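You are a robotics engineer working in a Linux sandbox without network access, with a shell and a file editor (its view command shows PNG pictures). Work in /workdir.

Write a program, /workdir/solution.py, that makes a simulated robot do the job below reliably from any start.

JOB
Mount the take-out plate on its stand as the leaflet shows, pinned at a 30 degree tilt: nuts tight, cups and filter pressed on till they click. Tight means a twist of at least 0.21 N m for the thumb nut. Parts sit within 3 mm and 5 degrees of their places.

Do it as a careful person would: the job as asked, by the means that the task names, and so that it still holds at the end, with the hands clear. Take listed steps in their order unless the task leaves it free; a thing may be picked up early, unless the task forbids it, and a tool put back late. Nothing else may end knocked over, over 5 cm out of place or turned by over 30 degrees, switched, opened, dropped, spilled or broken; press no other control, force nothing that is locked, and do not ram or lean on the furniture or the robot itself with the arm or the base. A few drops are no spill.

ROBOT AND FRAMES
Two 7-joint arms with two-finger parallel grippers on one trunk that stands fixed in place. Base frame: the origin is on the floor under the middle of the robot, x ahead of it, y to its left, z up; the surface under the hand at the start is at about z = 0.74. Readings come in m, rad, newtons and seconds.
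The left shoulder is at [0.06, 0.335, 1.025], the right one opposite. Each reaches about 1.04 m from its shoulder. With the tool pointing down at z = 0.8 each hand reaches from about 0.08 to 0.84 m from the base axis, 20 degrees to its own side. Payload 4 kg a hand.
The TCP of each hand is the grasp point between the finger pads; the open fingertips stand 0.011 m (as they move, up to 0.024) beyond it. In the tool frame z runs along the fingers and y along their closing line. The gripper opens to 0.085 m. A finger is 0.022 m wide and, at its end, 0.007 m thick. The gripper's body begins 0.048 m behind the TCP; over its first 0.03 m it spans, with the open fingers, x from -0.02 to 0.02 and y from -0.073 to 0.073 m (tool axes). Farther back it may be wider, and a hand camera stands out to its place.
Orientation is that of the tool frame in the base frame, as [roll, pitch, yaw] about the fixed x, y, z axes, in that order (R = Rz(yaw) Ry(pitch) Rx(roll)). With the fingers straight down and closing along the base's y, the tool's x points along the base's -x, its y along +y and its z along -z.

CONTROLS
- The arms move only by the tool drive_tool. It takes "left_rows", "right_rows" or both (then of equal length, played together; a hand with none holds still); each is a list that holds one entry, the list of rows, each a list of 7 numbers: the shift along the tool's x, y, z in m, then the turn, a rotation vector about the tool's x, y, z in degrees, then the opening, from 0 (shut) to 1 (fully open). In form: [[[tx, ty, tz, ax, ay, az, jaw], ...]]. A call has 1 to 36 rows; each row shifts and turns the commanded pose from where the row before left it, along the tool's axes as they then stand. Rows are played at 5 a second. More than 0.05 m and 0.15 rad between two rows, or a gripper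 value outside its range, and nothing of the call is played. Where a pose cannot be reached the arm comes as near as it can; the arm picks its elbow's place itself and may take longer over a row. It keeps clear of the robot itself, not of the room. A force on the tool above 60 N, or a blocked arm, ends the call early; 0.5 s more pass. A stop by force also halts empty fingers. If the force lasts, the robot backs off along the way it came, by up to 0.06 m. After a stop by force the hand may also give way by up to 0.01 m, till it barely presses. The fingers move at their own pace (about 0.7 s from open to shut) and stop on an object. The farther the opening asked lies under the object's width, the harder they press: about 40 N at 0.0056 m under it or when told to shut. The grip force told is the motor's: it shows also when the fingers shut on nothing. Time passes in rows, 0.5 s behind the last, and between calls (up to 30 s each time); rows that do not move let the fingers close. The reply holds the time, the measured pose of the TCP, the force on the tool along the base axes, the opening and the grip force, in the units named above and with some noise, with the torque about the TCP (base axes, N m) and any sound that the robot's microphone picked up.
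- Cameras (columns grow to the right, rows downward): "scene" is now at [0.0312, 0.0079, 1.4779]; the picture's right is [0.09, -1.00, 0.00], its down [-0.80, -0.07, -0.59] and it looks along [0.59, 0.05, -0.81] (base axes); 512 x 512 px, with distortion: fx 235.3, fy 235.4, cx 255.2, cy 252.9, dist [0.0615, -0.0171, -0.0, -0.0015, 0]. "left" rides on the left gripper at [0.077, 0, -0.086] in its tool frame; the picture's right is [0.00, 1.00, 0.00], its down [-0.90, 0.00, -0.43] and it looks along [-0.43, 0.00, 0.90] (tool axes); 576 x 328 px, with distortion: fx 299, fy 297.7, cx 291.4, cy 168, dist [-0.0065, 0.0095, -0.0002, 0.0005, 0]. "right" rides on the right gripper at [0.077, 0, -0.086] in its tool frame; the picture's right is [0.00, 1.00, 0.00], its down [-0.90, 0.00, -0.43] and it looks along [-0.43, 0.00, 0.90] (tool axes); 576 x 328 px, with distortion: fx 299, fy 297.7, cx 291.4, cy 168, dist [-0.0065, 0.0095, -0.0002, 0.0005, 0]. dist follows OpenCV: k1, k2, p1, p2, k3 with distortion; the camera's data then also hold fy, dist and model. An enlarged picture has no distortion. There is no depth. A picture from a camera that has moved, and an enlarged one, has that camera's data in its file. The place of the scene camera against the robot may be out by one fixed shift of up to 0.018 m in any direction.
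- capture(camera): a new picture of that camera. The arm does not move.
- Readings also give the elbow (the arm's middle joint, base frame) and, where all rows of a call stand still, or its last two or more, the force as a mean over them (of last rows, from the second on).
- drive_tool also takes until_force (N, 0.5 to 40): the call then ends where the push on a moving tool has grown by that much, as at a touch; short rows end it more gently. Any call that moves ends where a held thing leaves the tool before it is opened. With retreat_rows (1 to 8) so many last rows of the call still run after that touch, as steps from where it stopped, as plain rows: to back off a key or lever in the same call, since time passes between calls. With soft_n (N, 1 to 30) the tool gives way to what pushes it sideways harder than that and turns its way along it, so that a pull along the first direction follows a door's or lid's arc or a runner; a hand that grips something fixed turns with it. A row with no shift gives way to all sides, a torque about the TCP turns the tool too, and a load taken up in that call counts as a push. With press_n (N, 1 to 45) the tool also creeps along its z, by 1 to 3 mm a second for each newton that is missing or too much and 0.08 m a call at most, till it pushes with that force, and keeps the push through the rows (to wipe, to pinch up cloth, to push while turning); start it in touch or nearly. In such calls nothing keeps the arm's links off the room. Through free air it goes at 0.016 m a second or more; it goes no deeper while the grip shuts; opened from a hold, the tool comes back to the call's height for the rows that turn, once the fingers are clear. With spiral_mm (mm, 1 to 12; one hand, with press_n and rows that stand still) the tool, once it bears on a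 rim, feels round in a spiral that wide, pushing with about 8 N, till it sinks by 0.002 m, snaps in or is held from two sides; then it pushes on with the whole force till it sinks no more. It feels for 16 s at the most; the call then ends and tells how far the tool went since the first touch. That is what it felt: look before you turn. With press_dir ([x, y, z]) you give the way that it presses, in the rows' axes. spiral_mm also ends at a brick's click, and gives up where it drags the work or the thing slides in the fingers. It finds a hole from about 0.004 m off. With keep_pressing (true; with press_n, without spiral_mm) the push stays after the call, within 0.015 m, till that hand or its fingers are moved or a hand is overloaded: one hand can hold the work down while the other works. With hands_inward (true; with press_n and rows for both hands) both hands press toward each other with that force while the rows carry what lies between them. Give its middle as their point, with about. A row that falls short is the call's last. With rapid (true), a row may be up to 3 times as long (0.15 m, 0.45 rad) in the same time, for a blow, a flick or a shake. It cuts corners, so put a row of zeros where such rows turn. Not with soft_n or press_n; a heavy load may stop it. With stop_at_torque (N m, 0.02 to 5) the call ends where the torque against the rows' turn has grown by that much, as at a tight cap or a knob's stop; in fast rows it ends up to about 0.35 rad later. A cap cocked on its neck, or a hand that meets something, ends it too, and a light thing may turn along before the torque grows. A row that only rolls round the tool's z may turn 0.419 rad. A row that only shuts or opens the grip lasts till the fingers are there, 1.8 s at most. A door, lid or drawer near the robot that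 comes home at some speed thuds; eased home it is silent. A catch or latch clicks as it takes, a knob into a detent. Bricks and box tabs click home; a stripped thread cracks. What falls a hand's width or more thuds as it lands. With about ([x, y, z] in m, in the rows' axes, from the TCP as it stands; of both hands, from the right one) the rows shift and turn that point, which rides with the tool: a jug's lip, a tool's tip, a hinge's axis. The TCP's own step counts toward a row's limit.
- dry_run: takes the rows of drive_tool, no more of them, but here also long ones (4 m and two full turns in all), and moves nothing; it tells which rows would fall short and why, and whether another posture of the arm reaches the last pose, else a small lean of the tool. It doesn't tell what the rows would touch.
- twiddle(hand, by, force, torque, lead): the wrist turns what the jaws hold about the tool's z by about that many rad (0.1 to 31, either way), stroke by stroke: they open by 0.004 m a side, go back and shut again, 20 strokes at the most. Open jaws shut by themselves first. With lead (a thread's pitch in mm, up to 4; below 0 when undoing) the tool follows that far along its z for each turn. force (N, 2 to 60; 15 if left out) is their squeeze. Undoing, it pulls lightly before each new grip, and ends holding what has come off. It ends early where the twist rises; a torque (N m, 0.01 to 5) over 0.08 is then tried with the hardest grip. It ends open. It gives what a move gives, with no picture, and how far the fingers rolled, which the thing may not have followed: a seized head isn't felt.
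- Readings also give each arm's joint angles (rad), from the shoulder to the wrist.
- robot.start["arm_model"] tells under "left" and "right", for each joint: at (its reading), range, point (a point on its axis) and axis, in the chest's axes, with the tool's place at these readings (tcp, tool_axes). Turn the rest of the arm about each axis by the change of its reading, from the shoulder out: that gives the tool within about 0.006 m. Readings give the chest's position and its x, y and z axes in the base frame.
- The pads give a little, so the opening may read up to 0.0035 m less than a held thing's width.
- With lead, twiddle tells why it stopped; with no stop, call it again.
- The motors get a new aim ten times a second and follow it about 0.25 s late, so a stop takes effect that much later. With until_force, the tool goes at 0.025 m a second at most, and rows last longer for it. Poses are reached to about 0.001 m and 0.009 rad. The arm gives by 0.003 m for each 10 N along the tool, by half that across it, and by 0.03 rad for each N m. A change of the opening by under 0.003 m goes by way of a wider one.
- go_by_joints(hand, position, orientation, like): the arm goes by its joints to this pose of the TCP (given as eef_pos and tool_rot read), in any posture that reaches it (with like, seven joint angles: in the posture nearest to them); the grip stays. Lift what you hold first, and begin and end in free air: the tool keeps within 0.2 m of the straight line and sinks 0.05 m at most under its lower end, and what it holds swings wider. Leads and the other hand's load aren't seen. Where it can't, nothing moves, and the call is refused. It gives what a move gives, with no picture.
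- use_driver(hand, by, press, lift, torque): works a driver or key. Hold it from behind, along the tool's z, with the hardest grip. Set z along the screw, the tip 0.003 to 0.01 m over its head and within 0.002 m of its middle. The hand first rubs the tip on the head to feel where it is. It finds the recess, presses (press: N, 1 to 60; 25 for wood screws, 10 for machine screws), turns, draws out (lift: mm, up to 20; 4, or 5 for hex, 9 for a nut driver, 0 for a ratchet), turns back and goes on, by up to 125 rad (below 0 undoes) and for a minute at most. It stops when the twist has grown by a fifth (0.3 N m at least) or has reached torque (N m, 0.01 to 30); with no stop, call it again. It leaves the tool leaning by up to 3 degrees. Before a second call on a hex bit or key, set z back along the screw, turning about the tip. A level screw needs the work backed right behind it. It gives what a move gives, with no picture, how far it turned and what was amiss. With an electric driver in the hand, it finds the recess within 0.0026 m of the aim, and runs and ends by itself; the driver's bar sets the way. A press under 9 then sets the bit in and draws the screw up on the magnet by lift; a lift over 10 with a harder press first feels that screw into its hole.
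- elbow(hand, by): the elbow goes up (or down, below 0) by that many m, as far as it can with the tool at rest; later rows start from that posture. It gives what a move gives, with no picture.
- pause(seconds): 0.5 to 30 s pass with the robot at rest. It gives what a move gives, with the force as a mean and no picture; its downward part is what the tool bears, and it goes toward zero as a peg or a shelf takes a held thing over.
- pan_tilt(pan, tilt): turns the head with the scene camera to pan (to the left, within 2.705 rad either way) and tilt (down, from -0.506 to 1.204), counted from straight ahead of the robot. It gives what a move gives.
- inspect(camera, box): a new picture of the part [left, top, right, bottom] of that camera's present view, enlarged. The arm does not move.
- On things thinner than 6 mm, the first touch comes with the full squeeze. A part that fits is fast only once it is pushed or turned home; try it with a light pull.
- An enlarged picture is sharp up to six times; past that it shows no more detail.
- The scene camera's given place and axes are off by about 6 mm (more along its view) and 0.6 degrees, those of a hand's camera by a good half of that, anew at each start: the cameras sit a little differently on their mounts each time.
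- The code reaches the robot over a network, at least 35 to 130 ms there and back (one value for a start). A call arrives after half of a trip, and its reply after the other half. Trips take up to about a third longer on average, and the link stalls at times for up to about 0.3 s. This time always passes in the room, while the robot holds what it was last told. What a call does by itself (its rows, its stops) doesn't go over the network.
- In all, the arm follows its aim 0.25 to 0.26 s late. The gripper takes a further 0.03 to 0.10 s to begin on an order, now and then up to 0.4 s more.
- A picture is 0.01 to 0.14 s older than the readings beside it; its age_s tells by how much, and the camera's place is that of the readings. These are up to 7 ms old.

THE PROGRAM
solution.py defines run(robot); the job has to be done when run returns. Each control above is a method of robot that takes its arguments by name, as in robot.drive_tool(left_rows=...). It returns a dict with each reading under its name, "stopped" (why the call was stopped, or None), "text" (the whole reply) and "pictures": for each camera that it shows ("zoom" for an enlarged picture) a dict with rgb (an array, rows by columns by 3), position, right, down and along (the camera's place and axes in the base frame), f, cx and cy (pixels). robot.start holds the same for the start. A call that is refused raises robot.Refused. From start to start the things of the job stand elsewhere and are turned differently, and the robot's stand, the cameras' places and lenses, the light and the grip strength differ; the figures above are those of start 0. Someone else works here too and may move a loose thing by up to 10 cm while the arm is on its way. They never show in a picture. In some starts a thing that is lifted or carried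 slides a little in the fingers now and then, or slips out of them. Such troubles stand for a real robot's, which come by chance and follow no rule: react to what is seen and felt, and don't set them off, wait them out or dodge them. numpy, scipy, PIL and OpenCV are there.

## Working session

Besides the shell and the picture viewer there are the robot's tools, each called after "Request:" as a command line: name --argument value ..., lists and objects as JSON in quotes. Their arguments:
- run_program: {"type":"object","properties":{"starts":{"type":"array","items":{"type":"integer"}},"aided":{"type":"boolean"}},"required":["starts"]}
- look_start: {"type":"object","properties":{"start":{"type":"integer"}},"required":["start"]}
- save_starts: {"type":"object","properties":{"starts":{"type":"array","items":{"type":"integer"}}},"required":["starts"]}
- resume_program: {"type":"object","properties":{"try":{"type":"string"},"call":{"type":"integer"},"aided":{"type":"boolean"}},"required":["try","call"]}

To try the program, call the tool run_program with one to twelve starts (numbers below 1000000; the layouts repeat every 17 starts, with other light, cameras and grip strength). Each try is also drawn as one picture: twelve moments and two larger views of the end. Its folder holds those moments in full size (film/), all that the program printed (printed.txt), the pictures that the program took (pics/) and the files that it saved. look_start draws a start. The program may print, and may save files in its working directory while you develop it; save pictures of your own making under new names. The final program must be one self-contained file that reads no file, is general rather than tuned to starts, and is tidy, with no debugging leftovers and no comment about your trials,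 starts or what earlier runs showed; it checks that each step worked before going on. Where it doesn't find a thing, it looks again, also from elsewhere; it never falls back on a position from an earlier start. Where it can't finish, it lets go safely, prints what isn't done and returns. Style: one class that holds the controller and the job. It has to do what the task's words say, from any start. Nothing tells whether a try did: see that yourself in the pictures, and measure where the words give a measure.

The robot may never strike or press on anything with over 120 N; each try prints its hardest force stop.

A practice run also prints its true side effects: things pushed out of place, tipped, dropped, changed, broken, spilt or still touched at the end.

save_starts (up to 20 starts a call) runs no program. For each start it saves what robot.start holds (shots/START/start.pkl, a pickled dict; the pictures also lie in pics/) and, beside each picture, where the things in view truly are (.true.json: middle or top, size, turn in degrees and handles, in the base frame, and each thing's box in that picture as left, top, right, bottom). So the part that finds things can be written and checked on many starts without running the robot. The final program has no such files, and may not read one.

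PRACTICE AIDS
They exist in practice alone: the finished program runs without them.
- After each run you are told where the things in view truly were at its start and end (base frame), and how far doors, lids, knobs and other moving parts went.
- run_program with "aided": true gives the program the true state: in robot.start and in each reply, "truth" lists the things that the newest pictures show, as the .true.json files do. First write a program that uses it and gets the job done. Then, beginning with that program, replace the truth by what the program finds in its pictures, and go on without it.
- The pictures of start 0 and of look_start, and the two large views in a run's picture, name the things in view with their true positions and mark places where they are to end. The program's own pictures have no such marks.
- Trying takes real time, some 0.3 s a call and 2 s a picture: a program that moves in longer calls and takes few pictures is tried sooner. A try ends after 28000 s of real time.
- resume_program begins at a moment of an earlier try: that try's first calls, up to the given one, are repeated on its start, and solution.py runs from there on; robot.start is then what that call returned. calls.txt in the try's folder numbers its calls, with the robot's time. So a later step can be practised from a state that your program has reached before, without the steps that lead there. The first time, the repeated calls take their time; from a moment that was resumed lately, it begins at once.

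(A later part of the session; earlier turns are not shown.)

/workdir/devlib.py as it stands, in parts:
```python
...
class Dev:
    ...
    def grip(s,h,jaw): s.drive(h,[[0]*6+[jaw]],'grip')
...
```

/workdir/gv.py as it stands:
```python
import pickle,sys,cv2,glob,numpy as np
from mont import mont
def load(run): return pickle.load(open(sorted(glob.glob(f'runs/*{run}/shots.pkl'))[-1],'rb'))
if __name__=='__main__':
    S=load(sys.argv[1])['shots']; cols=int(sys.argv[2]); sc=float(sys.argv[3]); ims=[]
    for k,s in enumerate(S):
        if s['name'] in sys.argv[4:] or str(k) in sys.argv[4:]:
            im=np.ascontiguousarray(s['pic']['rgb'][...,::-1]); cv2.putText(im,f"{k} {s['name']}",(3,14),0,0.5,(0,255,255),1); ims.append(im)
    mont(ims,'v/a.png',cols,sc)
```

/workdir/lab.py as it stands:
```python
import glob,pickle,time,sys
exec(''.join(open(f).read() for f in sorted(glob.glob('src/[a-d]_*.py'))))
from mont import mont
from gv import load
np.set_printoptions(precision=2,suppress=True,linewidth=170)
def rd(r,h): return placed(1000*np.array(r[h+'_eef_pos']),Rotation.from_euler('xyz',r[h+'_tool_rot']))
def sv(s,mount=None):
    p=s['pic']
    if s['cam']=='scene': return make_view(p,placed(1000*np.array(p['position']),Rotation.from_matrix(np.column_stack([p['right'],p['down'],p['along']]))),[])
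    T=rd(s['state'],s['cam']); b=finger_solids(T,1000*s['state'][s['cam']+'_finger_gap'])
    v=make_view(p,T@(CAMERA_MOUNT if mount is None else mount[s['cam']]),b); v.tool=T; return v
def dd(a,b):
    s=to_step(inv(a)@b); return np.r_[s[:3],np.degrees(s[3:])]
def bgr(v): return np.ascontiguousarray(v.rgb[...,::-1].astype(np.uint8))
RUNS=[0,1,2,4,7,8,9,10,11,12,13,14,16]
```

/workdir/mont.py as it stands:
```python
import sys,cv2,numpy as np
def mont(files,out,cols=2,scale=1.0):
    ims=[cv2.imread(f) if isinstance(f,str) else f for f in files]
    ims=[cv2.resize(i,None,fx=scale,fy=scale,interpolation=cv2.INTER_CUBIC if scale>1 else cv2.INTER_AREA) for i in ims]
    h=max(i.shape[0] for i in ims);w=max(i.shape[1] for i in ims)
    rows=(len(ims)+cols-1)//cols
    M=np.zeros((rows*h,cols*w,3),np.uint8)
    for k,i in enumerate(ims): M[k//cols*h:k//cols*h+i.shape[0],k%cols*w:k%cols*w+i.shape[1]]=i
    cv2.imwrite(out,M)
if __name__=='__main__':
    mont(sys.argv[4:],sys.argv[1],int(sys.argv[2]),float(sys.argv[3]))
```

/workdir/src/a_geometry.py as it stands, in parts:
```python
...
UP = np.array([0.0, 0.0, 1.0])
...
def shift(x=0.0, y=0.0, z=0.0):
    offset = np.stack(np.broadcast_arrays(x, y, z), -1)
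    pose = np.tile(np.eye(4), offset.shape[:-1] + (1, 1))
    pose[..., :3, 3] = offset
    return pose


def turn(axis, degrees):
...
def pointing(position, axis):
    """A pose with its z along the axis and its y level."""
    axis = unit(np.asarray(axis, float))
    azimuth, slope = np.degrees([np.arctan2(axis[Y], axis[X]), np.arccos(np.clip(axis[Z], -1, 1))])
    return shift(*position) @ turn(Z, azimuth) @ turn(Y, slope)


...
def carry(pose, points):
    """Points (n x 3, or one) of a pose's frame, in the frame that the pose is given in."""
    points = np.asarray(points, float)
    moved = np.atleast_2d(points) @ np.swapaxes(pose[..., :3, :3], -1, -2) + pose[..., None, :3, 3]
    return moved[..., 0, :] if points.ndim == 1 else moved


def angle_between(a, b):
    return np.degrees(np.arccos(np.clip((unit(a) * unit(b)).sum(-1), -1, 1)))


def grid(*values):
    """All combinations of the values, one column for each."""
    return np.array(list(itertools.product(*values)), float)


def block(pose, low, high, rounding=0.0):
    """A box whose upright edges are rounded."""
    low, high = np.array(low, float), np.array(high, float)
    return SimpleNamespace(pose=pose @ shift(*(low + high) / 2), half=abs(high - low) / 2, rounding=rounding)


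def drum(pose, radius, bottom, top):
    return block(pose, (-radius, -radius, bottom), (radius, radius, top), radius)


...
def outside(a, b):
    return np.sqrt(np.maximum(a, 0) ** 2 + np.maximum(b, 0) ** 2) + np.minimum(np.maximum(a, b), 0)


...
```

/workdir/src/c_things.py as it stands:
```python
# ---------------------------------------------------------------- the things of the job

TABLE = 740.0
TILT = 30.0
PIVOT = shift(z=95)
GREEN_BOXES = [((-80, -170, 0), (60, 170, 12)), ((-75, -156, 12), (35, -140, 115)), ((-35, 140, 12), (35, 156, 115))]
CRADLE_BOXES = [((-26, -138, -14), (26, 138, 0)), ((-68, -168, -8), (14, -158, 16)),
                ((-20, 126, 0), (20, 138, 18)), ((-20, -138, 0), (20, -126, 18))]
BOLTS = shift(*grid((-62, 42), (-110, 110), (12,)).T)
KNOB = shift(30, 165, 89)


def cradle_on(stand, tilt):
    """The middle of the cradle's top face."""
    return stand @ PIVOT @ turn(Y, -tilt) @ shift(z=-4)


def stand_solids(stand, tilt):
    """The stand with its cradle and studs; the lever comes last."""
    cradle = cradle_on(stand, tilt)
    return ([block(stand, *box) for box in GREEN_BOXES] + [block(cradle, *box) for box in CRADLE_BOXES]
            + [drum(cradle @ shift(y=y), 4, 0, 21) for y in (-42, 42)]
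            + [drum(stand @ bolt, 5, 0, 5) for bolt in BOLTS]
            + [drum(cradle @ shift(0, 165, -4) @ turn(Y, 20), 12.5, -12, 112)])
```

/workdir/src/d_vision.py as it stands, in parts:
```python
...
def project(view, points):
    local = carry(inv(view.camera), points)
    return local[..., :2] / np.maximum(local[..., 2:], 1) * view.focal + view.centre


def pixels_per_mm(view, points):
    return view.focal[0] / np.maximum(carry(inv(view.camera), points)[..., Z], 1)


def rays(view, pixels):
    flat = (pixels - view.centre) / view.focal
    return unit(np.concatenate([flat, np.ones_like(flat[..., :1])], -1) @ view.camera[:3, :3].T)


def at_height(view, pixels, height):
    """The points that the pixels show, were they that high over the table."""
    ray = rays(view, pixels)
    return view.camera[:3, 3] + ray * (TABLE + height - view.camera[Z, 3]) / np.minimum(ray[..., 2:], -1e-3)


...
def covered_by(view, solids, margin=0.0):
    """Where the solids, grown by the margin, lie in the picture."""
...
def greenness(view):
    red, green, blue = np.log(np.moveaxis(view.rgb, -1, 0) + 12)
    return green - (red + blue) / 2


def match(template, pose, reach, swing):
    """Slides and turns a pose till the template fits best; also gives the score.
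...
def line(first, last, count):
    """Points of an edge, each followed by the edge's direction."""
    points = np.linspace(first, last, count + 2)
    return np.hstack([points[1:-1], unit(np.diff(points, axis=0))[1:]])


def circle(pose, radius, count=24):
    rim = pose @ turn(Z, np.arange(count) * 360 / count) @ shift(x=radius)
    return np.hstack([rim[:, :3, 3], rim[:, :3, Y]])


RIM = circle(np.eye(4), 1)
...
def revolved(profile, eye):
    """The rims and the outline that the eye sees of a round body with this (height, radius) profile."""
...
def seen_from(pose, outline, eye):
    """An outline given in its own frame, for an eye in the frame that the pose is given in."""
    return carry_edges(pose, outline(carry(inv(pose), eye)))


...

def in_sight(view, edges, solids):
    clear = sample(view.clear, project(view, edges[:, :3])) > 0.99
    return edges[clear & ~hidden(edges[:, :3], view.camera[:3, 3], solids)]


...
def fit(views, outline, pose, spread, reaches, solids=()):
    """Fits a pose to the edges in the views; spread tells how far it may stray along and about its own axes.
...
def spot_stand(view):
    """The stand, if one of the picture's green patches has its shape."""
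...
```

View /workdir/v/a.png

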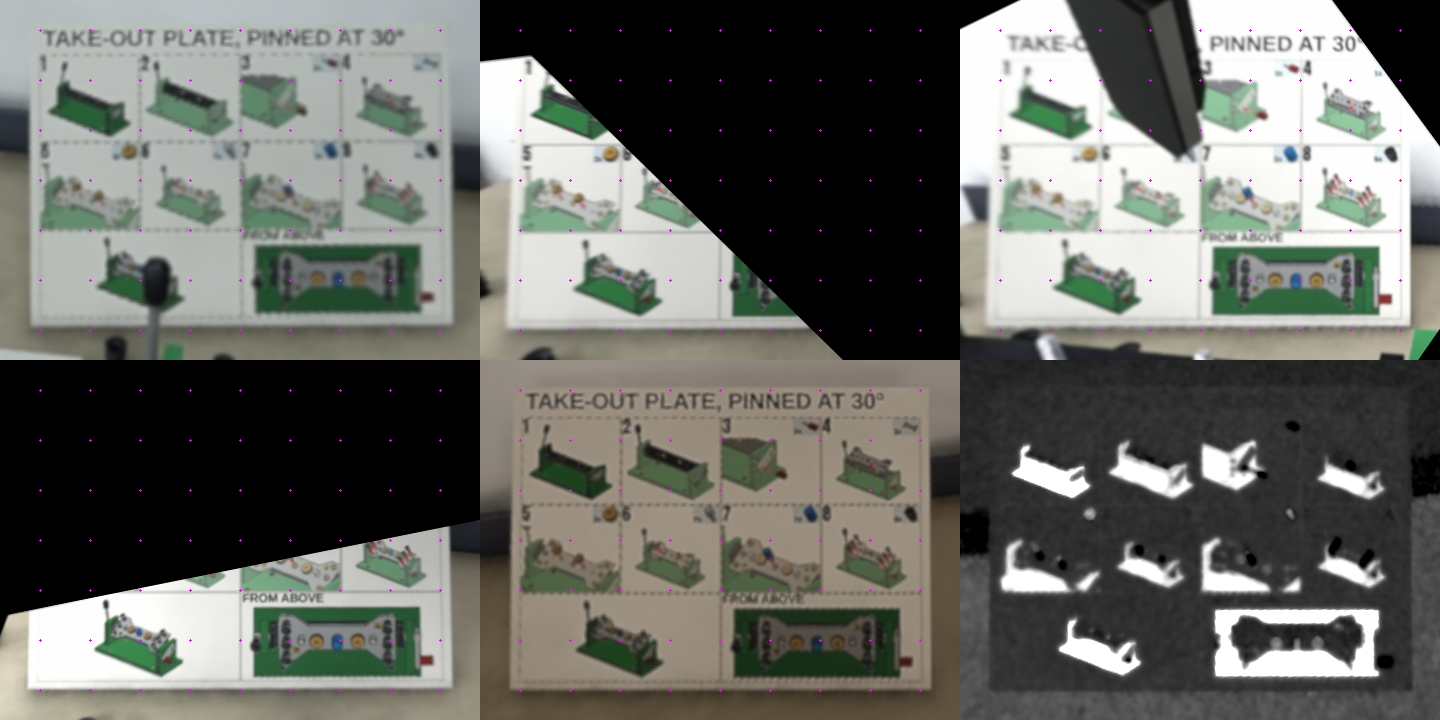

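```bash
cd /workdir && cat >> src/d_vision.py <<'EOF'
def spot_leaflet(view, stand):
    """The leaflet's foot, from the pattern of green drawings on it."""
    drawings = [(150, 215), (48, 215), (-18, 220), (-150, 207), (180, 112), (52, 120), (-18, 112), (-150, 120),
                (100, 33), (-96, 27), (-25, 50), (-165, 20)]
    blanks = [(y, z) for y in range(-200, 201, 100) for z in (170, 280)] + [(180, 50), (25, 50), (100, 245), (-90, 220)]
    green = greenness(view)
    green = (green > np.median(green) + 0.1) & ~covered_by(view, stand_solids(stand, 0), 8)
    template = [(view, sign * green, carry(LEAFLET_LEAN, np.insert(points, 0, 0, axis=1)))
                for points, sign in ((drawings, 1), (blanks, -1))]
    found = [match(template, stand @ shift(x, y), 70, 35) for x, y in grid((100, 200, 300), range(-300, 301, 120))]
    return max([(None, 0.3)] + found, key=lambda pair: pair[1])[0]


EOF
sed -i 's/^KNOB = .*/&\nLEAFLET_LEAN = turn(Y, 28)/' src/c_things.py
cat > t_leaf2.py <<'EOF'
from lab import *
out={}
for k in RUNS+[5]:
    D=load(f'01[01]_start{k}'); v=sv(D['shots'][1]); t=time.time(); P=spot_stand(v); L=spot_leaflet(v,P)
    if k==5: print(dd(P,L)); continue
    out[k]=L2=shift(*(D['stand']-P)[:3,3])@L
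    tr=[shift(t['centre'][0]*1e3,t['centre'][1]*1e3,740)@turn(Z,t['yaw']+90)@shift(-96) for t in D['things'] if t['name']=='leaflet']
    print(k,dd(D['stand'],P)[[0,1,5]],dd(D['stand'],L2)[[0,1,5]],dd(tr[0],L2)[[0,1,5]] if tr else '',round(time.time()-t,1))
pickle.dump(out,open('leaflets.pkl','wb'))
EOF
python t_leaf2.py; cat > t_col.py <<'EOF'
from lab import *
M=pickle.load(open('mounts.pkl','rb')); ims=[]
for k in RUNS:
    D=load(f'01[01]_start{k}')
    for s in D['shots']:
        if s['name']=='look' and 'dowel' in s['thing']['name']:
            v=sv(s,M[k]); c=project(v,np.array([s['thing']['centre']])*1e3)[0]; im=cv2.getRectSubPix(v.rgb,(64,64),tuple(c)); t=np.median(im.reshape(-1,3),0); l=np.log((im+8)/(t+8))
            cool=l[...,2]-l[...,0]; ims.append(np.hstack([np.uint8(im[...,::-1]),cv2.cvtColor(np.uint8(np.clip(cool*700+80,0,255)),cv2.COLOR_GRAY2BGR)]))
mont(ims,'v/a.png',6,2)
EOF
python t_col.py
```

```text
0 [ 4.8  13.36  0.05] [ 245.31 -111.14    2.39] [14.14 -3.28  0.39] 0.4
1 [-9.48  5.37  0.29] [205.25   0.67   0.87] [2.25 0.67 0.87] 0.4
2 [ 3.32  3.46 -1.28] [203.21 -19.75 -10.03] [13.72 -0.1  -0.03] 0.4
4 [-16.54   1.78  -0.07] [231.27 101.16   5.18] [5.08 0.51 1.18] 0.4
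7 [-20.27 -13.48   0.62] [147.89 -77.53  15.79] [ 2.8  -3.52  0.79] 0.4
8 [15.75  1.1   0.25] [234.76 -53.05  -9.67] [4.78 1.57 1.33] 0.4
9 [-4.8  12.69  0.43] [ 131.01 -148.64    5.68] [ 6.51 -1.85  0.68] 0.4
10 [-13.3    1.54   0.72] [210.87  24.81   1.31] [0.87 0.81 1.31] 0.4
11 [ 5.79 12.58 -0.48] [243.84 -18.61  -6.89] [6.99 1.56 0.11] 0.4
12 [-1.61  4.69  0.05] [245.51  29.57  12.3 ] [15.07 -2.81  3.3 ] 0.4
13 [ 4.15 -7.33  0.09] [244.09  12.81   6.51] [20.73 -3.87  2.51] 0.4
14 [ -3.69 -18.8   -0.09] [200.33  81.88  10.41] [ 9.39 -5.76  1.41] 0.4
16 [-17.82  11.59  -0.65] [171.46 -73.15  11.01] [ 3.34 -4.12  1.01] 0.4
[164.49 -86.96   0.     0.     0.   -11.08]
```

View /workdir/v/a.png

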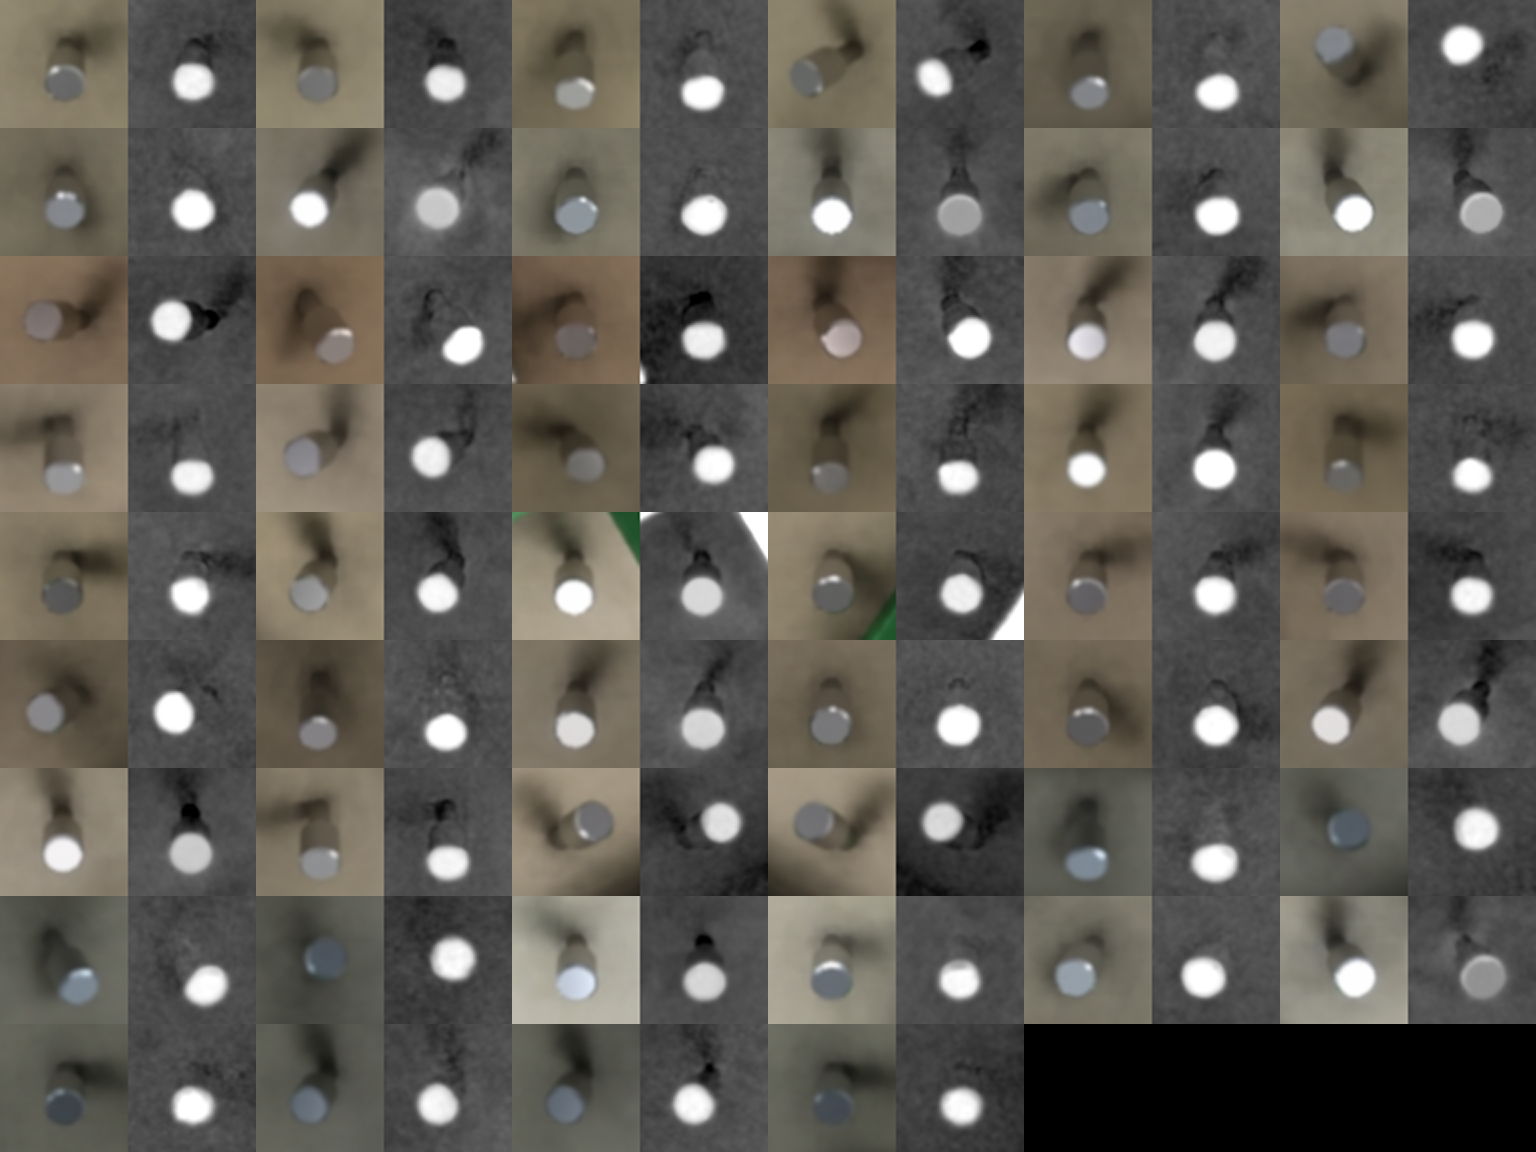

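```bash
cd /workdir && cat >> src/d_vision.py <<'EOF'
def sort_colours(view, stand, fixtures):
    """Gives the view a mask for each colour, judged against the table's, outside the known fixtures."""
    rows, columns = np.indices(view.clear.shape)
    view.ground = carry(inv(stand), at_height(view, np.stack([columns, rows], -1), 0))
    x, y = view.ground[..., X], view.ground[..., Y]
    free = (view.clear > 0) & ~covered_by(view, fixtures, 2) & (x > -260) & (x < 380) & (abs(y) < 660)
    tone = np.log(view.rgb + 8)
    middle = free & (x > -190) & (x < 320) & (abs(y) < 580) & (abs(greenness(view)) < 0.2) & (view.rgb.max(2) > 45)
    samples = tone[middle] if middle.any() else tone.reshape(-1, 3)
    warmth = samples[:, 0] - samples[:, 2]
    red, green, blue = np.moveaxis(tone - np.median(samples[warmth >= np.median(warmth)], 0), -1, 0)
    bright, cool, leafy = (red + green + blue) / 3, blue - red, green - (red + blue) / 2
    grey = (abs(leafy) < 0.13) & (bright > -0.6) & (cool < 0.5) & ((cool > 0.1) | (view.rgb.min(2) > 245))
    masks = dict(table=(abs(leafy) < 0.06) & (abs(cool) < 0.1) & (abs(bright) < 0.4) & ~grey, grey=grey,
                 black=(bright < -0.6) & (abs(leafy) < 0.16) & (cool > 0) & (cool < 0.55),
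                 brass=(cool < -0.35) & (leafy > -0.05) & (red > green), blue=(cool > 0.65) & (blue > green + 0.15),
                 red=(red - green > 0.5) & (leafy < -0.15))
    view.colours = {name: mask & free for name, mask in masks.items()}
    view.free, view.tones = free, (bright, cool, leafy)


EOF
cat >> lab.py <<'EOF'
def world(k,D):
    t=[t for t in D['things'] if t['name']=='leaflet'][0]; L=shift(t['centre'][0]*1e3,t['centre'][1]*1e3,740)@turn(Z,t['yaw']+90)@shift(-96)
    return stand_solids(D['stand'],0)[1:]+[block(L@LEAFLET_LEAN,(-8,-220,-5),(170,220,310))]
COL=dict(table=(120,140,150),grey=(255,255,255),black=(255,0,255),brass=(0,200,255),blue=(255,80,0),red=(0,0,255))
def labels(v):
    im=bgr(v)//4
    for n,m in v.colours.items(): im[m]=COL.get(n,(0,255,0))
    return im
EOF
cat > t_col.py <<'EOF'
from lab import *
M=pickle.load(open('mounts.pkl','rb')); ims=[]
for k in RUNS:
    D=load(f'01[01]_start{k}'); S=[s for s in D['shots'] if s['name']=='survey']
    for s in S[0::3]:
        v=sv(s,M[k]); sort_colours(v,D['stand'],world(k,D)); ims.append(labels(v))
mont(ims[:24],'v/a.png',4,0.65)
EOF
python t_col.py
```

```text
(no output)
```

View /workdir/v/a.png

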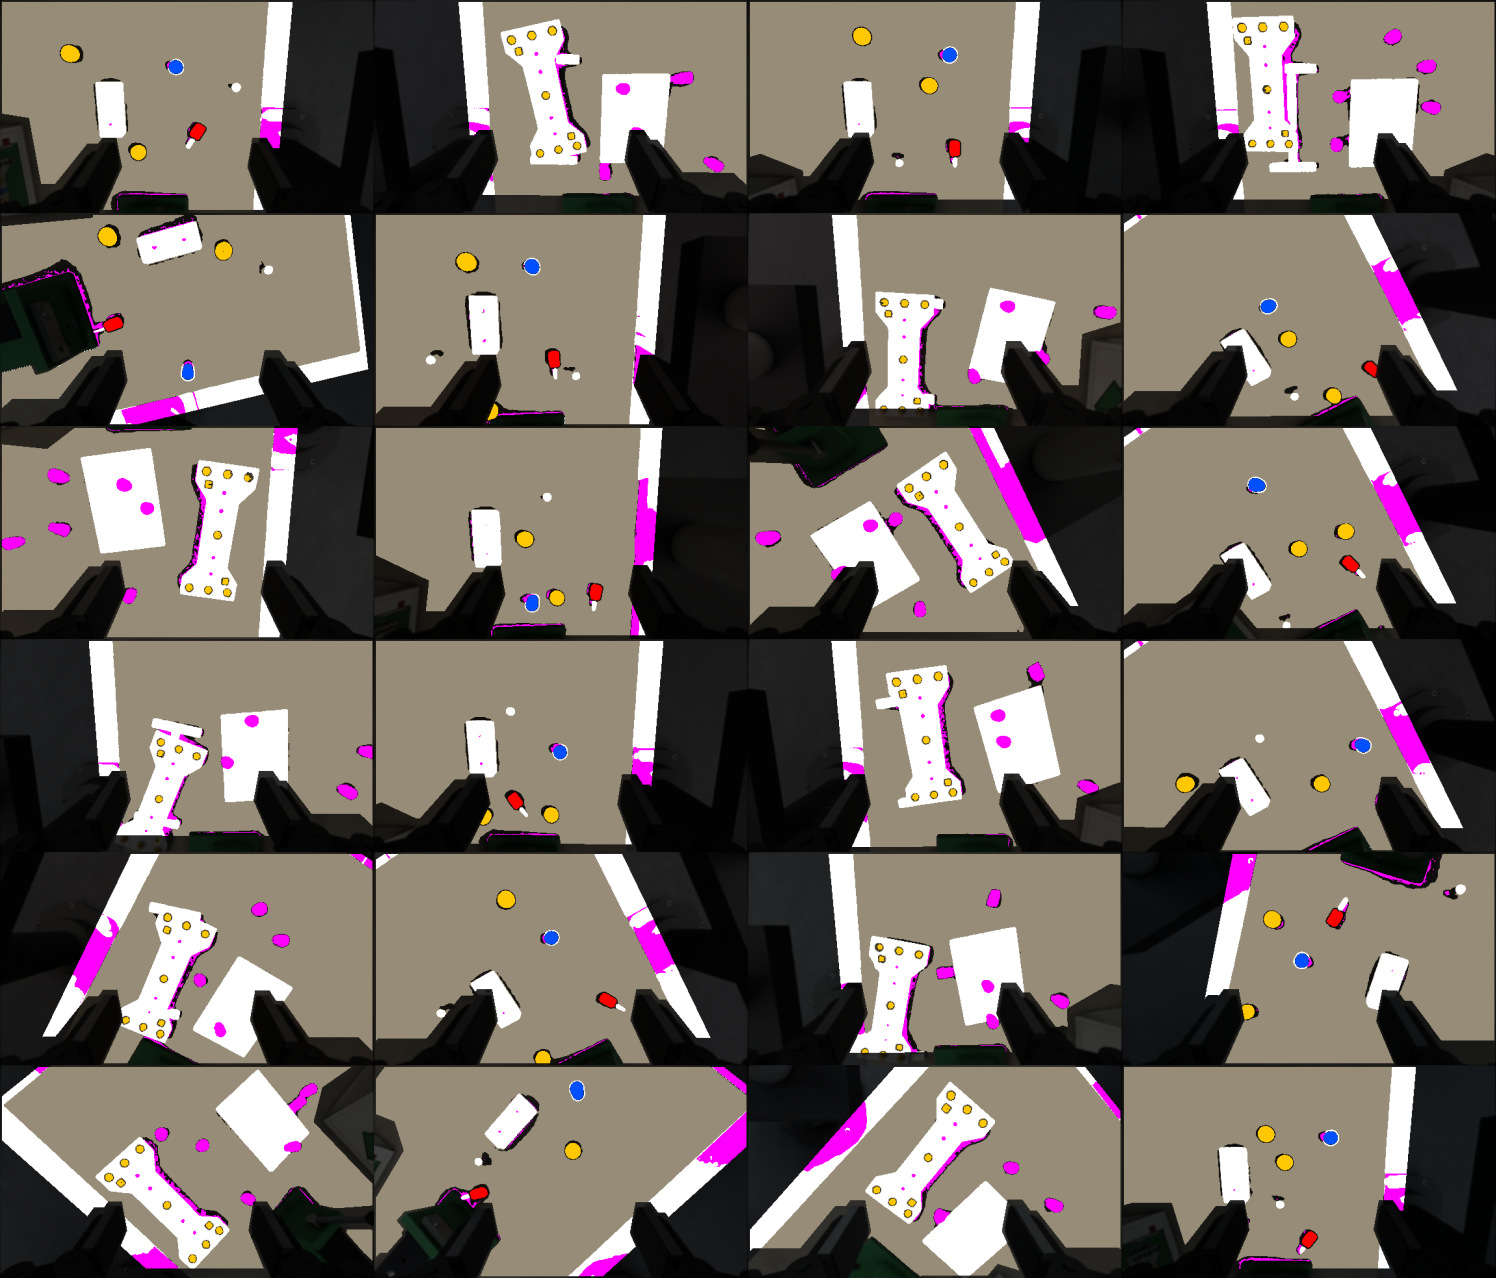

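```bash
cd /workdir && cat >> src/c_things.py <<'EOF'
def round_kind(name, colour, profile, grip, width, mark, bore=0.0):
    """A round part: it is gripped between two heights, and its colour shows most at the height of its mark."""
    return SimpleNamespace(name=name, colour=colour, profile=profile, grip=grip, width=width, mark=mark, bore=bore,
                           length=profile[-1][0], radius=max(r for _, r in profile))


PIN = round_kind("index pin", "red", ((0, 3), (2, 4), (25, 4), (25, 10.3), (53, 10.3)), (25, 53), 20, 39)
NUT = round_kind("thumb nut", "brass", ((0, 8), (5, 8), (5, 13.5), (16.5, 13.5)), (5, 16.5), 28, 10, bore=4.2)
DOWEL = round_kind("dowel", "grey", ((0, 3), (2, 4), (19, 4), (19, 7), (34.5, 7)), (19, 34.5), 14, 33)
FILTER = round_kind("filter", "blue", ((0, 11), (26, 11), (28, 9)), (2, 26), 22, 14)
CUP = round_kind("cup", "black", ((0, 8), (10, 8), (12.5, 10.5), (16, 8), (19.5, 10.5), (22, 8.3), (27, 11)),
                 (10, 27), 20.5, 14)
PLATE = SimpleNamespace(name="plate", grip=(0, 8), width=54, mark=8, length=8)
PLATE_RIM = np.array([(27, -58), (27, 58), (50, 86), (50, 119), (-50, 119), (-50, 86),
                      (-27, 58), (-27, -58), (-50, -86), (-50, -119), (50, -119), (50, -86)], float)
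NIPPLES = np.vstack([(0, 0, 12), grid((-35, 0, 35), (-103, 103), (12,))])


def part_solids(kind, pose):
    if kind is PLATE:
        ends = [block(pose @ turn(Z, end), (-half, start, 0), (half, 119, 8))
                for end in (0, 180) for half, start in ((27, 0), (39, 64), (50, 78))]
        return ends + [drum(pose @ shift(*p), r, -4, top) for p in NIPPLES for r, top in ((8, 0), (4, 10))]
    return [drum(pose, kind.profile[1][1], 0, kind.length), drum(pose, kind.radius, kind.grip[0], kind.length)]


EOF
python - <<'EOF'
s=open('src/d_vision.py').read()
s=s.replace('''def in_sight(''','''def plate_outline(eye):
    edges = [circle(shift(0, y, 8), radius, 12) for y, radius in ((-73, 4.2), (-42, 4.5), (42, 4.5), (73, 4.2))]
    for a, b in zip(PLATE_RIM, np.roll(PLATE_RIM, -1, axis=0)):
        edges.append(line((*a, 8), (*b, 8), int(norm(b - a) / 5)))
    edges += [seen_from(shift(*p), partial(revolved, ((0, 4), (9, 4))), eye)[::3] for p in NIPPLES]
    return np.vstack(edges)


def part_outline(kind, eye):
    if kind is PLATE:
        return plate_outline(eye)
    ends = [z for z, facing in ((0, eye[Z] < 0), (kind.length, eye[Z] > kind.length)) if facing and kind.bore]
    return np.vstack([revolved(kind.profile, eye)] + [circle(shift(z=z), kind.bore, 12) for z in ends])


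def in_sight(''')
s+='''def spots(view, colour, least, most):
    """The pixels at the middles of patches of a colour whose half width, in mm, is within the bounds."""
    mask = np.uint8(view.colours[colour])
    cv2.drawContours(mask, cv2.findContours(mask, cv2.RETR_EXTERNAL, cv2.CHAIN_APPROX_SIMPLE)[0], -1, 1, cv2.FILLED)
    depth = cv2.distanceTransform(mask, cv2.DIST_L2, 5)
    inside = np.argwhere(mask)[:, ::-1]
    peaks = np.argwhere((depth > 2) & (depth == cv2.dilate(depth, np.ones((7, 7)))))
    found = []
    for row, column in sorted(peaks, key=lambda peak: -depth[tuple(peak)]):
        middle = np.array([column, row], float)
        scale = pixels_per_mm(view, at_height(view, middle, 20))
        if least < depth[row, column] / scale < most and all(norm(middle - other) > 1.2 * most * scale for other in found):
            for _ in range(3):
                middle = inside[norm(inside - middle, axis=1) < 1.15 * most * scale].mean(0)
            away = norm(inside - middle, axis=1) / (most * scale)
            if np.sum((away > 1.3) & (away < 1.64)) < 0.35 * np.pi * (most * scale) ** 2:
                found.append(middle)
    return np.reshape(found, (-1, 2))


def part_spots(view, kind):
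    return spots(view, kind.colour, 0.58 * kind.radius, 1.4 * kind.radius)


def spot_plate(view):
    """The plate's rough pose, if the picture has brass spots in the pattern of its nipples."""
    points = at_height(view, spots(view, "brass", 4, 11), 26)
    found = [(None, 4.0)]
    for middle, end in itertools.permutations(points, 2):
        if abs(norm(end - middle) - 103) < 10:
            pose = pointing(middle - 14 * UP, end - middle) @ turn(Y, -90) @ turn(Z, 90)
            miss = norm(carry(pose, NIPPLES)[:, None, :2] - points[:, :2], axis=2).min(1)
            found.append((pose, np.exp(-(miss / 12) ** 2).sum()))
    return max(found, key=lambda pair: pair[1])[0]


def crossing(views, pixels):
    """The point nearest to the rays through one pixel of each view, and how far it is from them."""
    eyes = np.array([view.camera[:3, 3] for view in views])
    across = np.array([np.eye(3) - np.outer(rays(view, p), rays(view, p)) for view, p in zip(views, pixels)])
    point = np.linalg.lstsq(across.sum(0), np.einsum("nij,nj->i", across, eyes), rcond=None)[0]
    return point, norm(np.einsum("nij,nj->ni", across, point - eyes), axis=1).max()


def colour_fit(view, kind, pose):
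    """How much more of the part's colour lies just inside its outline than just outside."""
    shape = np.zeros(view.clear.shape, np.uint8)
    rims = [project(view, carry(pose, RIM[:, :3] * r + z * UP)) for z, r in kind.profile if r > 5]
    for pair in zip(rims, rims[1:]):
        cv2.fillConvexPoly(shape, cv2.convexHull(np.int32(16 * np.vstack(pair))), 1, shift=4)
    band = cv2.getStructuringElement(cv2.MORPH_ELLIPSE, [2 * round(1.5 * pixels_per_mm(view, pose[:3, 3])) + 1] * 2)
    inner, outer = shape > cv2.erode(shape, band), shape < cv2.dilate(shape, band)
    shares = [np.sum(view.colours[kind.colour] & zone) / (np.sum(view.free & zone) + 5) for zone in (inner, outer)]
    return shares[0] - shares[1]


def fit_part(views, kind, point, solids):
    """Tries a part standing, upside down and lying at a point; gives the best pose and its score."""
    outline, found = partial(part_outline, kind), []
    standing = [UP, -UP] if kind is not FILTER else [UP]
    for axis in standing + list(turn(Z, np.arange(0, 360, 45))[:, :3, X]):
        mark = kind.mark if axis[Z] > 0 else min(kind.mark, np.mean(kind.grip))
        spread = (4, 4, 4, 0.3, 0.3, 0.01) if axis[Z] else (4, 4, 4, 20, 2, 0.01)
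        pose, share = fit(views, outline, pointing(point - mark * axis, axis), spread, (4, 4, 3, 2, 1.5, 1), solids)
        found.append((pose, share, np.mean([colour_fit(view, kind, pose) for view in views])))
    return found


'''
open('src/d_vision.py','w').write(s)
EOF
cat > t_part.py <<'EOF'
from lab import *
M=pickle.load(open('mounts.pkl','rb')); K=dict(cup=CUP,nut=NUT,dowel=DOWEL,pin=PIN,filter=FILTER,plate=PLATE); R=[]
which=sys.argv[1]
for k in RUNS:
    D=load(f'01[01]_start{k}'); S=[s for s in D['shots'] if s['name']==which]; W=world(k,D)
    for a,b in zip(S[::2],S[1::2]):
        t=a['thing']; kind=K[t['name'].split()[-1]]; V=[sv(s,M[k]) for s in (a,b)]; c=np.array(t['centre'])*1e3
        if len(sys.argv)>2 and t['name'].split()[-1] not in sys.argv[2:]: continue
        for v in V: sort_colours(v,D['stand'],W)
        t0=time.time()
        if kind is PLATE:
            P=[spot_plate(v) for v in V]; P0=[p for p in P if p is not None][0]
            P1,q=fit(V,plate_outline,P0,(10,10,10,4,4,5),(8,6,4,3,2,1.5,1,1),W); print(k,'plate',[p is not None for p in P],carry(P1,(0,0,11))-c,round(float(angle_between(P1[:3,2],UP)),1),t['tilt'],round(q,2)); continue
        cr=[crossing(V,p) for p in itertools.product(*[part_spots(v,kind) for v in V])]; cr=[(p,e) for p,e in cr if e<4 and 0<p[2]-740<60]
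        if not cr: print(k,kind.name,'none',c); continue
        p,e=min(cr,key=lambda x:norm(x[0]-c)); F=fit_part(V,kind,p,W)
        R.append(dict(k=k,kind=kind.name,c=c,tilt=t['tilt'],p=p,e=e,F=F,L=kind.length,t=time.time()-t0))
pickle.dump(R,open(f'parts_{which}.pkl','wb'))
EOF
cat > t_part2.py <<'EOF'
from lab import *
for which in sys.argv[1:]:
  R=pickle.load(open(f'parts_{which}.pkl','rb')); print('==',which,np.mean([r['t'] for r in R]))
  for kind in sorted({r['kind'] for r in R}):
    rows=[]
    for r in R:
        if r['kind']!=kind: continue
        tl=np.array([angle_between(f[0][:3,2],UP) for f in r['F']]); sc=np.array([f[1:] for f in r['F']]); tot=sc.sum(1); right=abs(tl-r['tilt'])<30
        b=np.where(right,tot,-9).argmax(); P=r['F'][b][0]; other=np.array([angle_between(f[0][:3,2],P[:3,2])>30 for f in r['F']]); o=np.where(other,tot,-9).argmax()
        err=carry(P,(0,0,r['L']/2))-r['c']; rows.append(np.r_[err,tl[b]-r['tilt'],sc[b],sc[b]-sc[other].max(0),tot[b]-tot[o],r['e']])
        if tot[b]-tot[o]<0.06 or norm(err)>1.8: print('   !',r['k'],r['c'],r['tilt'],rows[-1],round(tl[o]))
    rows=np.array(rows); print(kind,len(rows)); print('  mean',rows.mean(0)); print('  std ',rows.std(0)); print('  min ',rows.min(0))
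EOF
export OMP_NUM_THREADS=1; (python t_part.py zoom > /tmp/a.txt &  python t_part.py look; wait; cat /tmp/a.txt); python t_part2.py look zoom
```

```text
0 thumb nut none [ 614. -265.  748.]
0 plate [True, True] [-0.08 -0.16  0.25] 0.6 0 0.55
1 plate [True, True] [-0.13 -0.38 -0.65] 5.8 5 0.61
2 thumb nut none [ 205. -821.  748.]
4 thumb nut none [ 584. -405.  748.]
4 plate [True, True] [-0.28 -0.19  0.68] 0.7 0 0.61
7 plate [False, True] [-0.43 -0.05 -0.19] 0.4 0 0.64
8 plate [True, True] [-0.24 -0.1   0.12] 0.7 0 0.62
9 plate [True, True] [-0.9  -0.49  0.75] 2.1 2 0.52
10 plate [True, True] [-0.88  0.33  0.37] 0.2 0 0.4
11 plate [True, True] [ 0.08  0.1  -0.19] 0.6 0 0.58
12 plate [True, False] [-0.81 -0.05  0.33] 0.8 0 0.45
13 thumb nut none [ 204. -551.  748.]
13 plate [True, False] [-0.87 -0.03 -0.43] 0.5 0 0.61
14 plate [True, True] [-0.12  0.28 -0.1 ] 0.4 0 0.61
16 plate [False, True] [-0.08  0.03  0.77] 0.7 0 0.56
0 thumb nut none [ 614. -265.  748.]
2 thumb nut none [ 205. -821.  748.]
10 cup none [802. 276. 753.]
13 thumb nut none [ 204. -551.  748.]
== look 0.1712445080280304
   ! 0 [623. 387. 763.] 0 [ 0.75 -0.29  1.85  0.02  0.5   0.45  0.28  0.13  0.41  0.35] 180
   ! 4 [540. 427. 763.] 0 [-0.41  0.23  2.19  0.03  0.47  0.4   0.27  0.06  0.33  0.36] 180
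   ! 4 [719. 416. 753.] 0 [-0.34  0.33  2.31  0.03  0.57  0.56  0.32  0.19  0.51  1.2 ] 180
   ! 4 [552. 323. 763.] 0 [-0.61 -0.48  2.14  0.03  0.44  0.36  0.25  0.07  0.32  0.34] 180
   ! 4 [606. 335. 763.] 0 [-0.23 -0.3   2.17  0.02  0.53  0.39  0.33  0.09  0.42  0.42] 180
   ! 9 [623. 500. 763.] 0 [0.39 0.16 1.77 0.04 0.61 0.45 0.4  0.15 0.55 0.02] 180
   ! 9 [845. 445. 753.] 0 [-1.08  0.25  2.93  0.03  0.61  0.6   0.31  0.21  0.52  0.12] 180
   ! 9 [585. 427. 763.] 0 [-0.11 -0.42  2.17  0.03  0.59  0.55  0.39  0.16  0.55  0.03] 180
   ! 10 [623. 409. 763.] 0 [-0.38  0.09  1.93  0.03  0.52  0.41  0.33  0.1   0.44  0.24] 180
   ! 10 [635. 365. 763.] 0 [-0.11 -0.28  2.34  0.04  0.51  0.4   0.3   0.06  0.36  0.16] 180
   ! 10 [802. 276. 753.] 0 [ -84.28 -146.45    1.97    0.09    0.57    0.53    0.34    0.23    0.6     1.46] 87
   ! 13 [ 865. -382.  750.] 90 [ 30.69 -26.13  -1.19   1.76   0.22   0.26  -0.03  -0.06  -0.09   1.21] 0
   ! 13 [ 791. -103.  753.] 0 [-0.39  3.48  8.79  0.09  0.28  0.2   0.11 -0.06  0.08  1.85] 180
   ! 14 [339. 621. 753.] 0 [ 0.54 -0.07  1.83  0.05  0.6   0.49  0.38  0.14  0.52  0.17] 180
   ! 16 [707. 223. 750.] 90 [ 0.9   0.83  2.23  1.23  0.2   0.38 -0.05  0.    0.    0.64] 89
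   ! 16 [694. 445. 753.] 0 [-0.57  0.24  2.33  0.02  0.51  0.52  0.33  0.13  0.46  0.24] 180
   ! 16 [881. 382. 753.] 0 [-1.31  0.58  2.58  0.03  0.59  0.59  0.34  0.17  0.51  0.29] 180
   ! 16 [586. 269. 763.] 0 [ 0.44 -0.07  1.94  0.06  0.54  0.34  0.35  0.04  0.39  0.11] 180
cup 46
  mean [-1.2  -3.69  1.5   0.1   0.53  0.51  0.31  0.15  0.46  0.41]
  std  [13.18 21.63  1.34  0.32  0.1   0.11  0.1   0.08  0.15  0.41]
  min  [ -84.28 -146.45   -1.19   -0.33    0.2     0.2    -0.05   -0.06   -0.09    0.02]
dowel 26
  mean [-0.    0.12 -0.23  0.11  0.49  0.38  0.28 -0.02  0.26  0.18]
  std  [0.34 0.28 0.65 0.06 0.08 0.04 0.05 0.04 0.07 0.15]
  min  [-0.57 -0.55 -1.19  0.01  0.37  0.28  0.2  -0.1   0.15  0.01]
filter 13
  mean [-0.01 -0.03  0.14  0.11  0.59  0.51  0.35  0.25  0.6   0.16]
  std  [0.22 0.41 0.65 0.04 0.07 0.05 0.06 0.04 0.07 0.11]
  min  [-0.29 -0.78 -0.71  0.04  0.45  0.44  0.27  0.13  0.47  0.02]
   ! 0 [ 507. -297.  750.] 90 [ 2.64 -2.74 -2.24 -0.53  0.22  0.25  0.05 -0.07  0.03  0.53] 91
   ! 2 [ 319. -603.  750.] 90 [-0.19 -0.65  0.38 -0.04  0.33  0.44  0.03  0.    0.04  0.85] 91
   ! 7 [464. -97. 750.] 90 [  5.19 -24.27  -1.06  -1.75   0.22   0.32  -0.03  -0.11  -0.09   0.19] 180
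   ! 8 [ 260. -228.  750.] 90 [ -4.14 -25.23  -1.32  -1.66   0.3    0.27   0.08   0.07   0.16   0.18] 94
   ! 9 [ 482. -152.  750.] 90 [  6.32 -23.85  -0.05  -0.32   0.18   0.3   -0.06  -0.06  -0.1    0.04] 0
   ! 10 [ 598. -237.  750.] 90 [ 14.33 -21.71   1.1    1.87   0.18   0.32  -0.08  -0.01  -0.04   0.38] 180
   ! 11 [ 457. -185.  750.] 90 [ 0.54 -0.85  2.26  1.78  0.23  0.34 -0.02 -0.04  0.01  0.24] 180
   ! 12 [ 427. -184.  750.] 90 [ 14.41 -22.12   0.48   1.21   0.12   0.32  -0.14  -0.05  -0.16   0.04] 180
   ! 13 [ 310. -596.  750.] 90 [-22.27 -11.91  -0.56  -1.5    0.2    0.28  -0.1   -0.09  -0.09   0.55] 0
   ! 14 [717. 301. 750.] 90 [  4.66 -24.39  -1.52   0.75   0.16   0.3   -0.04   0.05   0.05   0.16] 0
   ! 16 [ 530. -211.  750.] 90 [ 2.51 -2.53 -2.45 -1.83  0.22  0.33  0.03 -0.01  0.06  0.52] 90
index pin 13
  mean [  1.88 -12.43  -0.53  -0.25   0.23   0.32  -0.01  -0.03   0.     0.31]
  std  [ 8.69 10.73  1.28  1.25  0.07  0.05  0.07  0.05  0.09  0.23]
  min  [-22.27 -25.23  -2.45  -1.83   0.12   0.25  -0.14  -0.11  -0.16   0.04]
   ! 8 [ 335. -231.  748.] 0 [  57.45 -117.3    -0.49    0.03    0.4     0.67    0.18    0.13    0.34    1.69] 89
   ! 11 [ 535. -284.  748.] 0 [ 0.   -0.31  1.8   0.02  0.38  0.6   0.16  0.02  0.27  0.06] 180
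thumb nut 22
  mean [ 2.5  -5.25  0.5   0.06  0.41  0.59  0.18  0.02  0.25  0.29]
  std  [12.   24.45  0.69  0.03  0.04  0.04  0.04  0.05  0.04  0.41]
  min  [  -0.73 -117.3    -0.9     0.01    0.34    0.48    0.08   -0.07    0.16    0.  ]
== zoom 0.20794964830080667
   ! 4 [540. 427. 763.] 0 [-0.44  0.3   2.25  0.03  0.58  0.78  0.34  0.29  0.63  0.4 ] 180
   ! 4 [719. 416. 753.] 0 [-0.38  0.21  2.11  0.05  0.68  0.86  0.39  0.4   0.79  1.19] 180
   ! 4 [552. 323. 763.] 0 [-0.6  -0.37  1.88  0.02  0.58  0.81  0.37  0.33  0.7   0.21] 180
   ! 4 [606. 335. 763.] 0 [-0.21 -0.39  2.09  0.06  0.64  0.78  0.36  0.33  0.69  0.12] 180
   ! 9 [845. 445. 753.] 0 [-1.08  0.14  2.74  0.1   0.74  0.85  0.39  0.36  0.75  0.04] 180
   ! 9 [585. 427. 763.] 0 [-0.17 -0.46  2.1   0.03  0.7   0.8   0.45  0.31  0.76  0.03] 180
   ! 10 [635. 365. 763.] 0 [-0.16 -0.13  2.46  0.01  0.62  0.69  0.35  0.17  0.52  0.19] 180
   ! 13 [ 865. -382.  750.] 90 [ 23.15 -16.78   3.72   1.27   0.13   0.22  -0.09  -0.08  -0.17   0.22] 0
   ! 16 [694. 445. 753.] 0 [-0.65  0.23  2.16  0.02  0.61  0.81  0.39  0.35  0.73  0.27] 180
   ! 16 [881. 382. 753.] 0 [-1.38  0.56  2.6   0.09  0.61  0.84  0.35  0.36  0.71  0.15] 180
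cup 45
  mean [ 0.42 -0.38  1.19  0.09  0.63  0.79  0.39  0.33  0.72  0.27]
  std  [3.45 2.49 0.82 0.21 0.11 0.11 0.1  0.09 0.18 0.26]
  min  [ -1.38 -16.78  -0.71  -0.12   0.13   0.22  -0.09  -0.08  -0.17   0.  ]
   ! 1 [ 678. -211.  757.] 0 [ 0.64  0.53 -1.72  0.07  0.52  0.42  0.31  0.    0.31  0.03] 180
dowel 26
  mean [ 0.03  0.07 -0.65  0.1   0.55  0.4   0.3  -0.    0.3   0.15]
  std  [0.31 0.3  0.6  0.05 0.06 0.03 0.04 0.04 0.07 0.14]
  min  [-0.63 -0.52 -1.72  0.02  0.44  0.36  0.23 -0.08  0.15  0.  ]
filter 13
  mean [-0.02  0.01  0.11  0.07  0.74  0.78  0.47  0.46  0.94  0.12]
  std  [0.22 0.37 0.67 0.03 0.06 0.02 0.06 0.03 0.07 0.09]
  min  [-0.48 -0.67 -0.99  0.01  0.64  0.76  0.38  0.42  0.81  0.01]
   ! 0 [ 507. -297.  750.] 90 [ 2.44 -2.1  -1.87  1.72  0.29  0.3   0.05 -0.02  0.03  0.58] 89
   ! 7 [464. -97. 750.] 90 [  5.61 -24.23  -0.54  -2.64   0.28   0.49   0.02   0.08   0.16   0.16] 180
   ! 8 [ 260. -228.  750.] 90 [ -3.31 -25.53  -0.81  -0.8    0.3    0.45   0.06   0.03   0.09   0.06] 94
   ! 9 [ 482. -152.  750.] 90 [  5.57 -22.71  -1.13  -0.24   0.2    0.41  -0.08  -0.01   0.02   0.02] 180
   ! 10 [ 598. -237.  750.] 90 [ 14.22 -21.48  -0.4    0.55   0.26   0.5   -0.05   0.17   0.22   0.24] 92
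   ! 11 [ 457. -185.  750.] 90 [-16.13 -20.53   0.8   -0.43   0.35   0.57   0.01   0.07   0.08   0.21] 92
   ! 12 [ 427. -184.  750.] 90 [-1.56 -2.46 -0.28  0.38  0.2   0.34 -0.09 -0.01 -0.04  0.01] 0
   ! 13 [ 310. -596.  750.] 90 [-21.98 -13.04  -0.66  -0.23   0.22   0.46  -0.06   0.09   0.1    0.34] 0
   ! 14 [717. 301. 750.] 90 [  5.38 -25.02  -0.21   1.18   0.22   0.4   -0.06   0.08   0.07   0.03] 89
   ! 16 [ 530. -211.  750.] 90 [ 1.75 -1.32 -1.3   1.14  0.3   0.4   0.08  0.03  0.11  0.61] 90
index pin 13
  mean [ -0.63 -12.35  -0.62   0.04   0.32   0.46   0.02   0.04   0.09   0.24]
  std  [ 9.01 10.61  0.73  1.08  0.12  0.09  0.08  0.05  0.06  0.22]
  min  [-21.98 -25.53  -1.87  -2.64   0.2    0.3   -0.09  -0.02  -0.04   0.01]
   ! 11 [ 535. -284.  748.] 0 [ 0.36 -0.52  1.94  0.04  0.54  0.73  0.21  0.02  0.3   0.06] 180
thumb nut 23
  mean [0.18 0.03 0.48 0.05 0.51 0.7  0.21 0.02 0.27 0.24]
  std  [0.35 0.33 0.57 0.02 0.04 0.03 0.04 0.03 0.02 0.32]
  min  [-0.51 -0.52 -0.75  0.01  0.42  0.62  0.14 -0.03  0.25  0.01]
```

```bash
cd /workdir && cat > t_show.py <<'EOF'
from lab import *
M=pickle.load(open('mounts.pkl','rb')); ims=[]
for k,x in [(0,614),(2,205),(8,335),(13,204),(10,802),(13,865),(13,791),(16,707),(7,464),(14,717)]:
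    D=load(f'01[01]_start{k}')
    for s in D['shots']:
        if s['name']=='zoom' and round(s['thing']['centre'][0]*1e3)==x:
            v=sv(s,M[k]); sort_colours(v,D['stand'],world(k,D)); c=project(v,np.array([s['thing']['centre']])*1e3)[0]
            g=np.uint8(255*(bgr(v)/255)**0.6)
            ims+=[cv2.getRectSubPix(i,(260,260),tuple(c)) for i in (g,labels(v))]
mont(ims,'v/a.png',8,0.75)
EOF
python t_show.py
```

```text
(no output)
```

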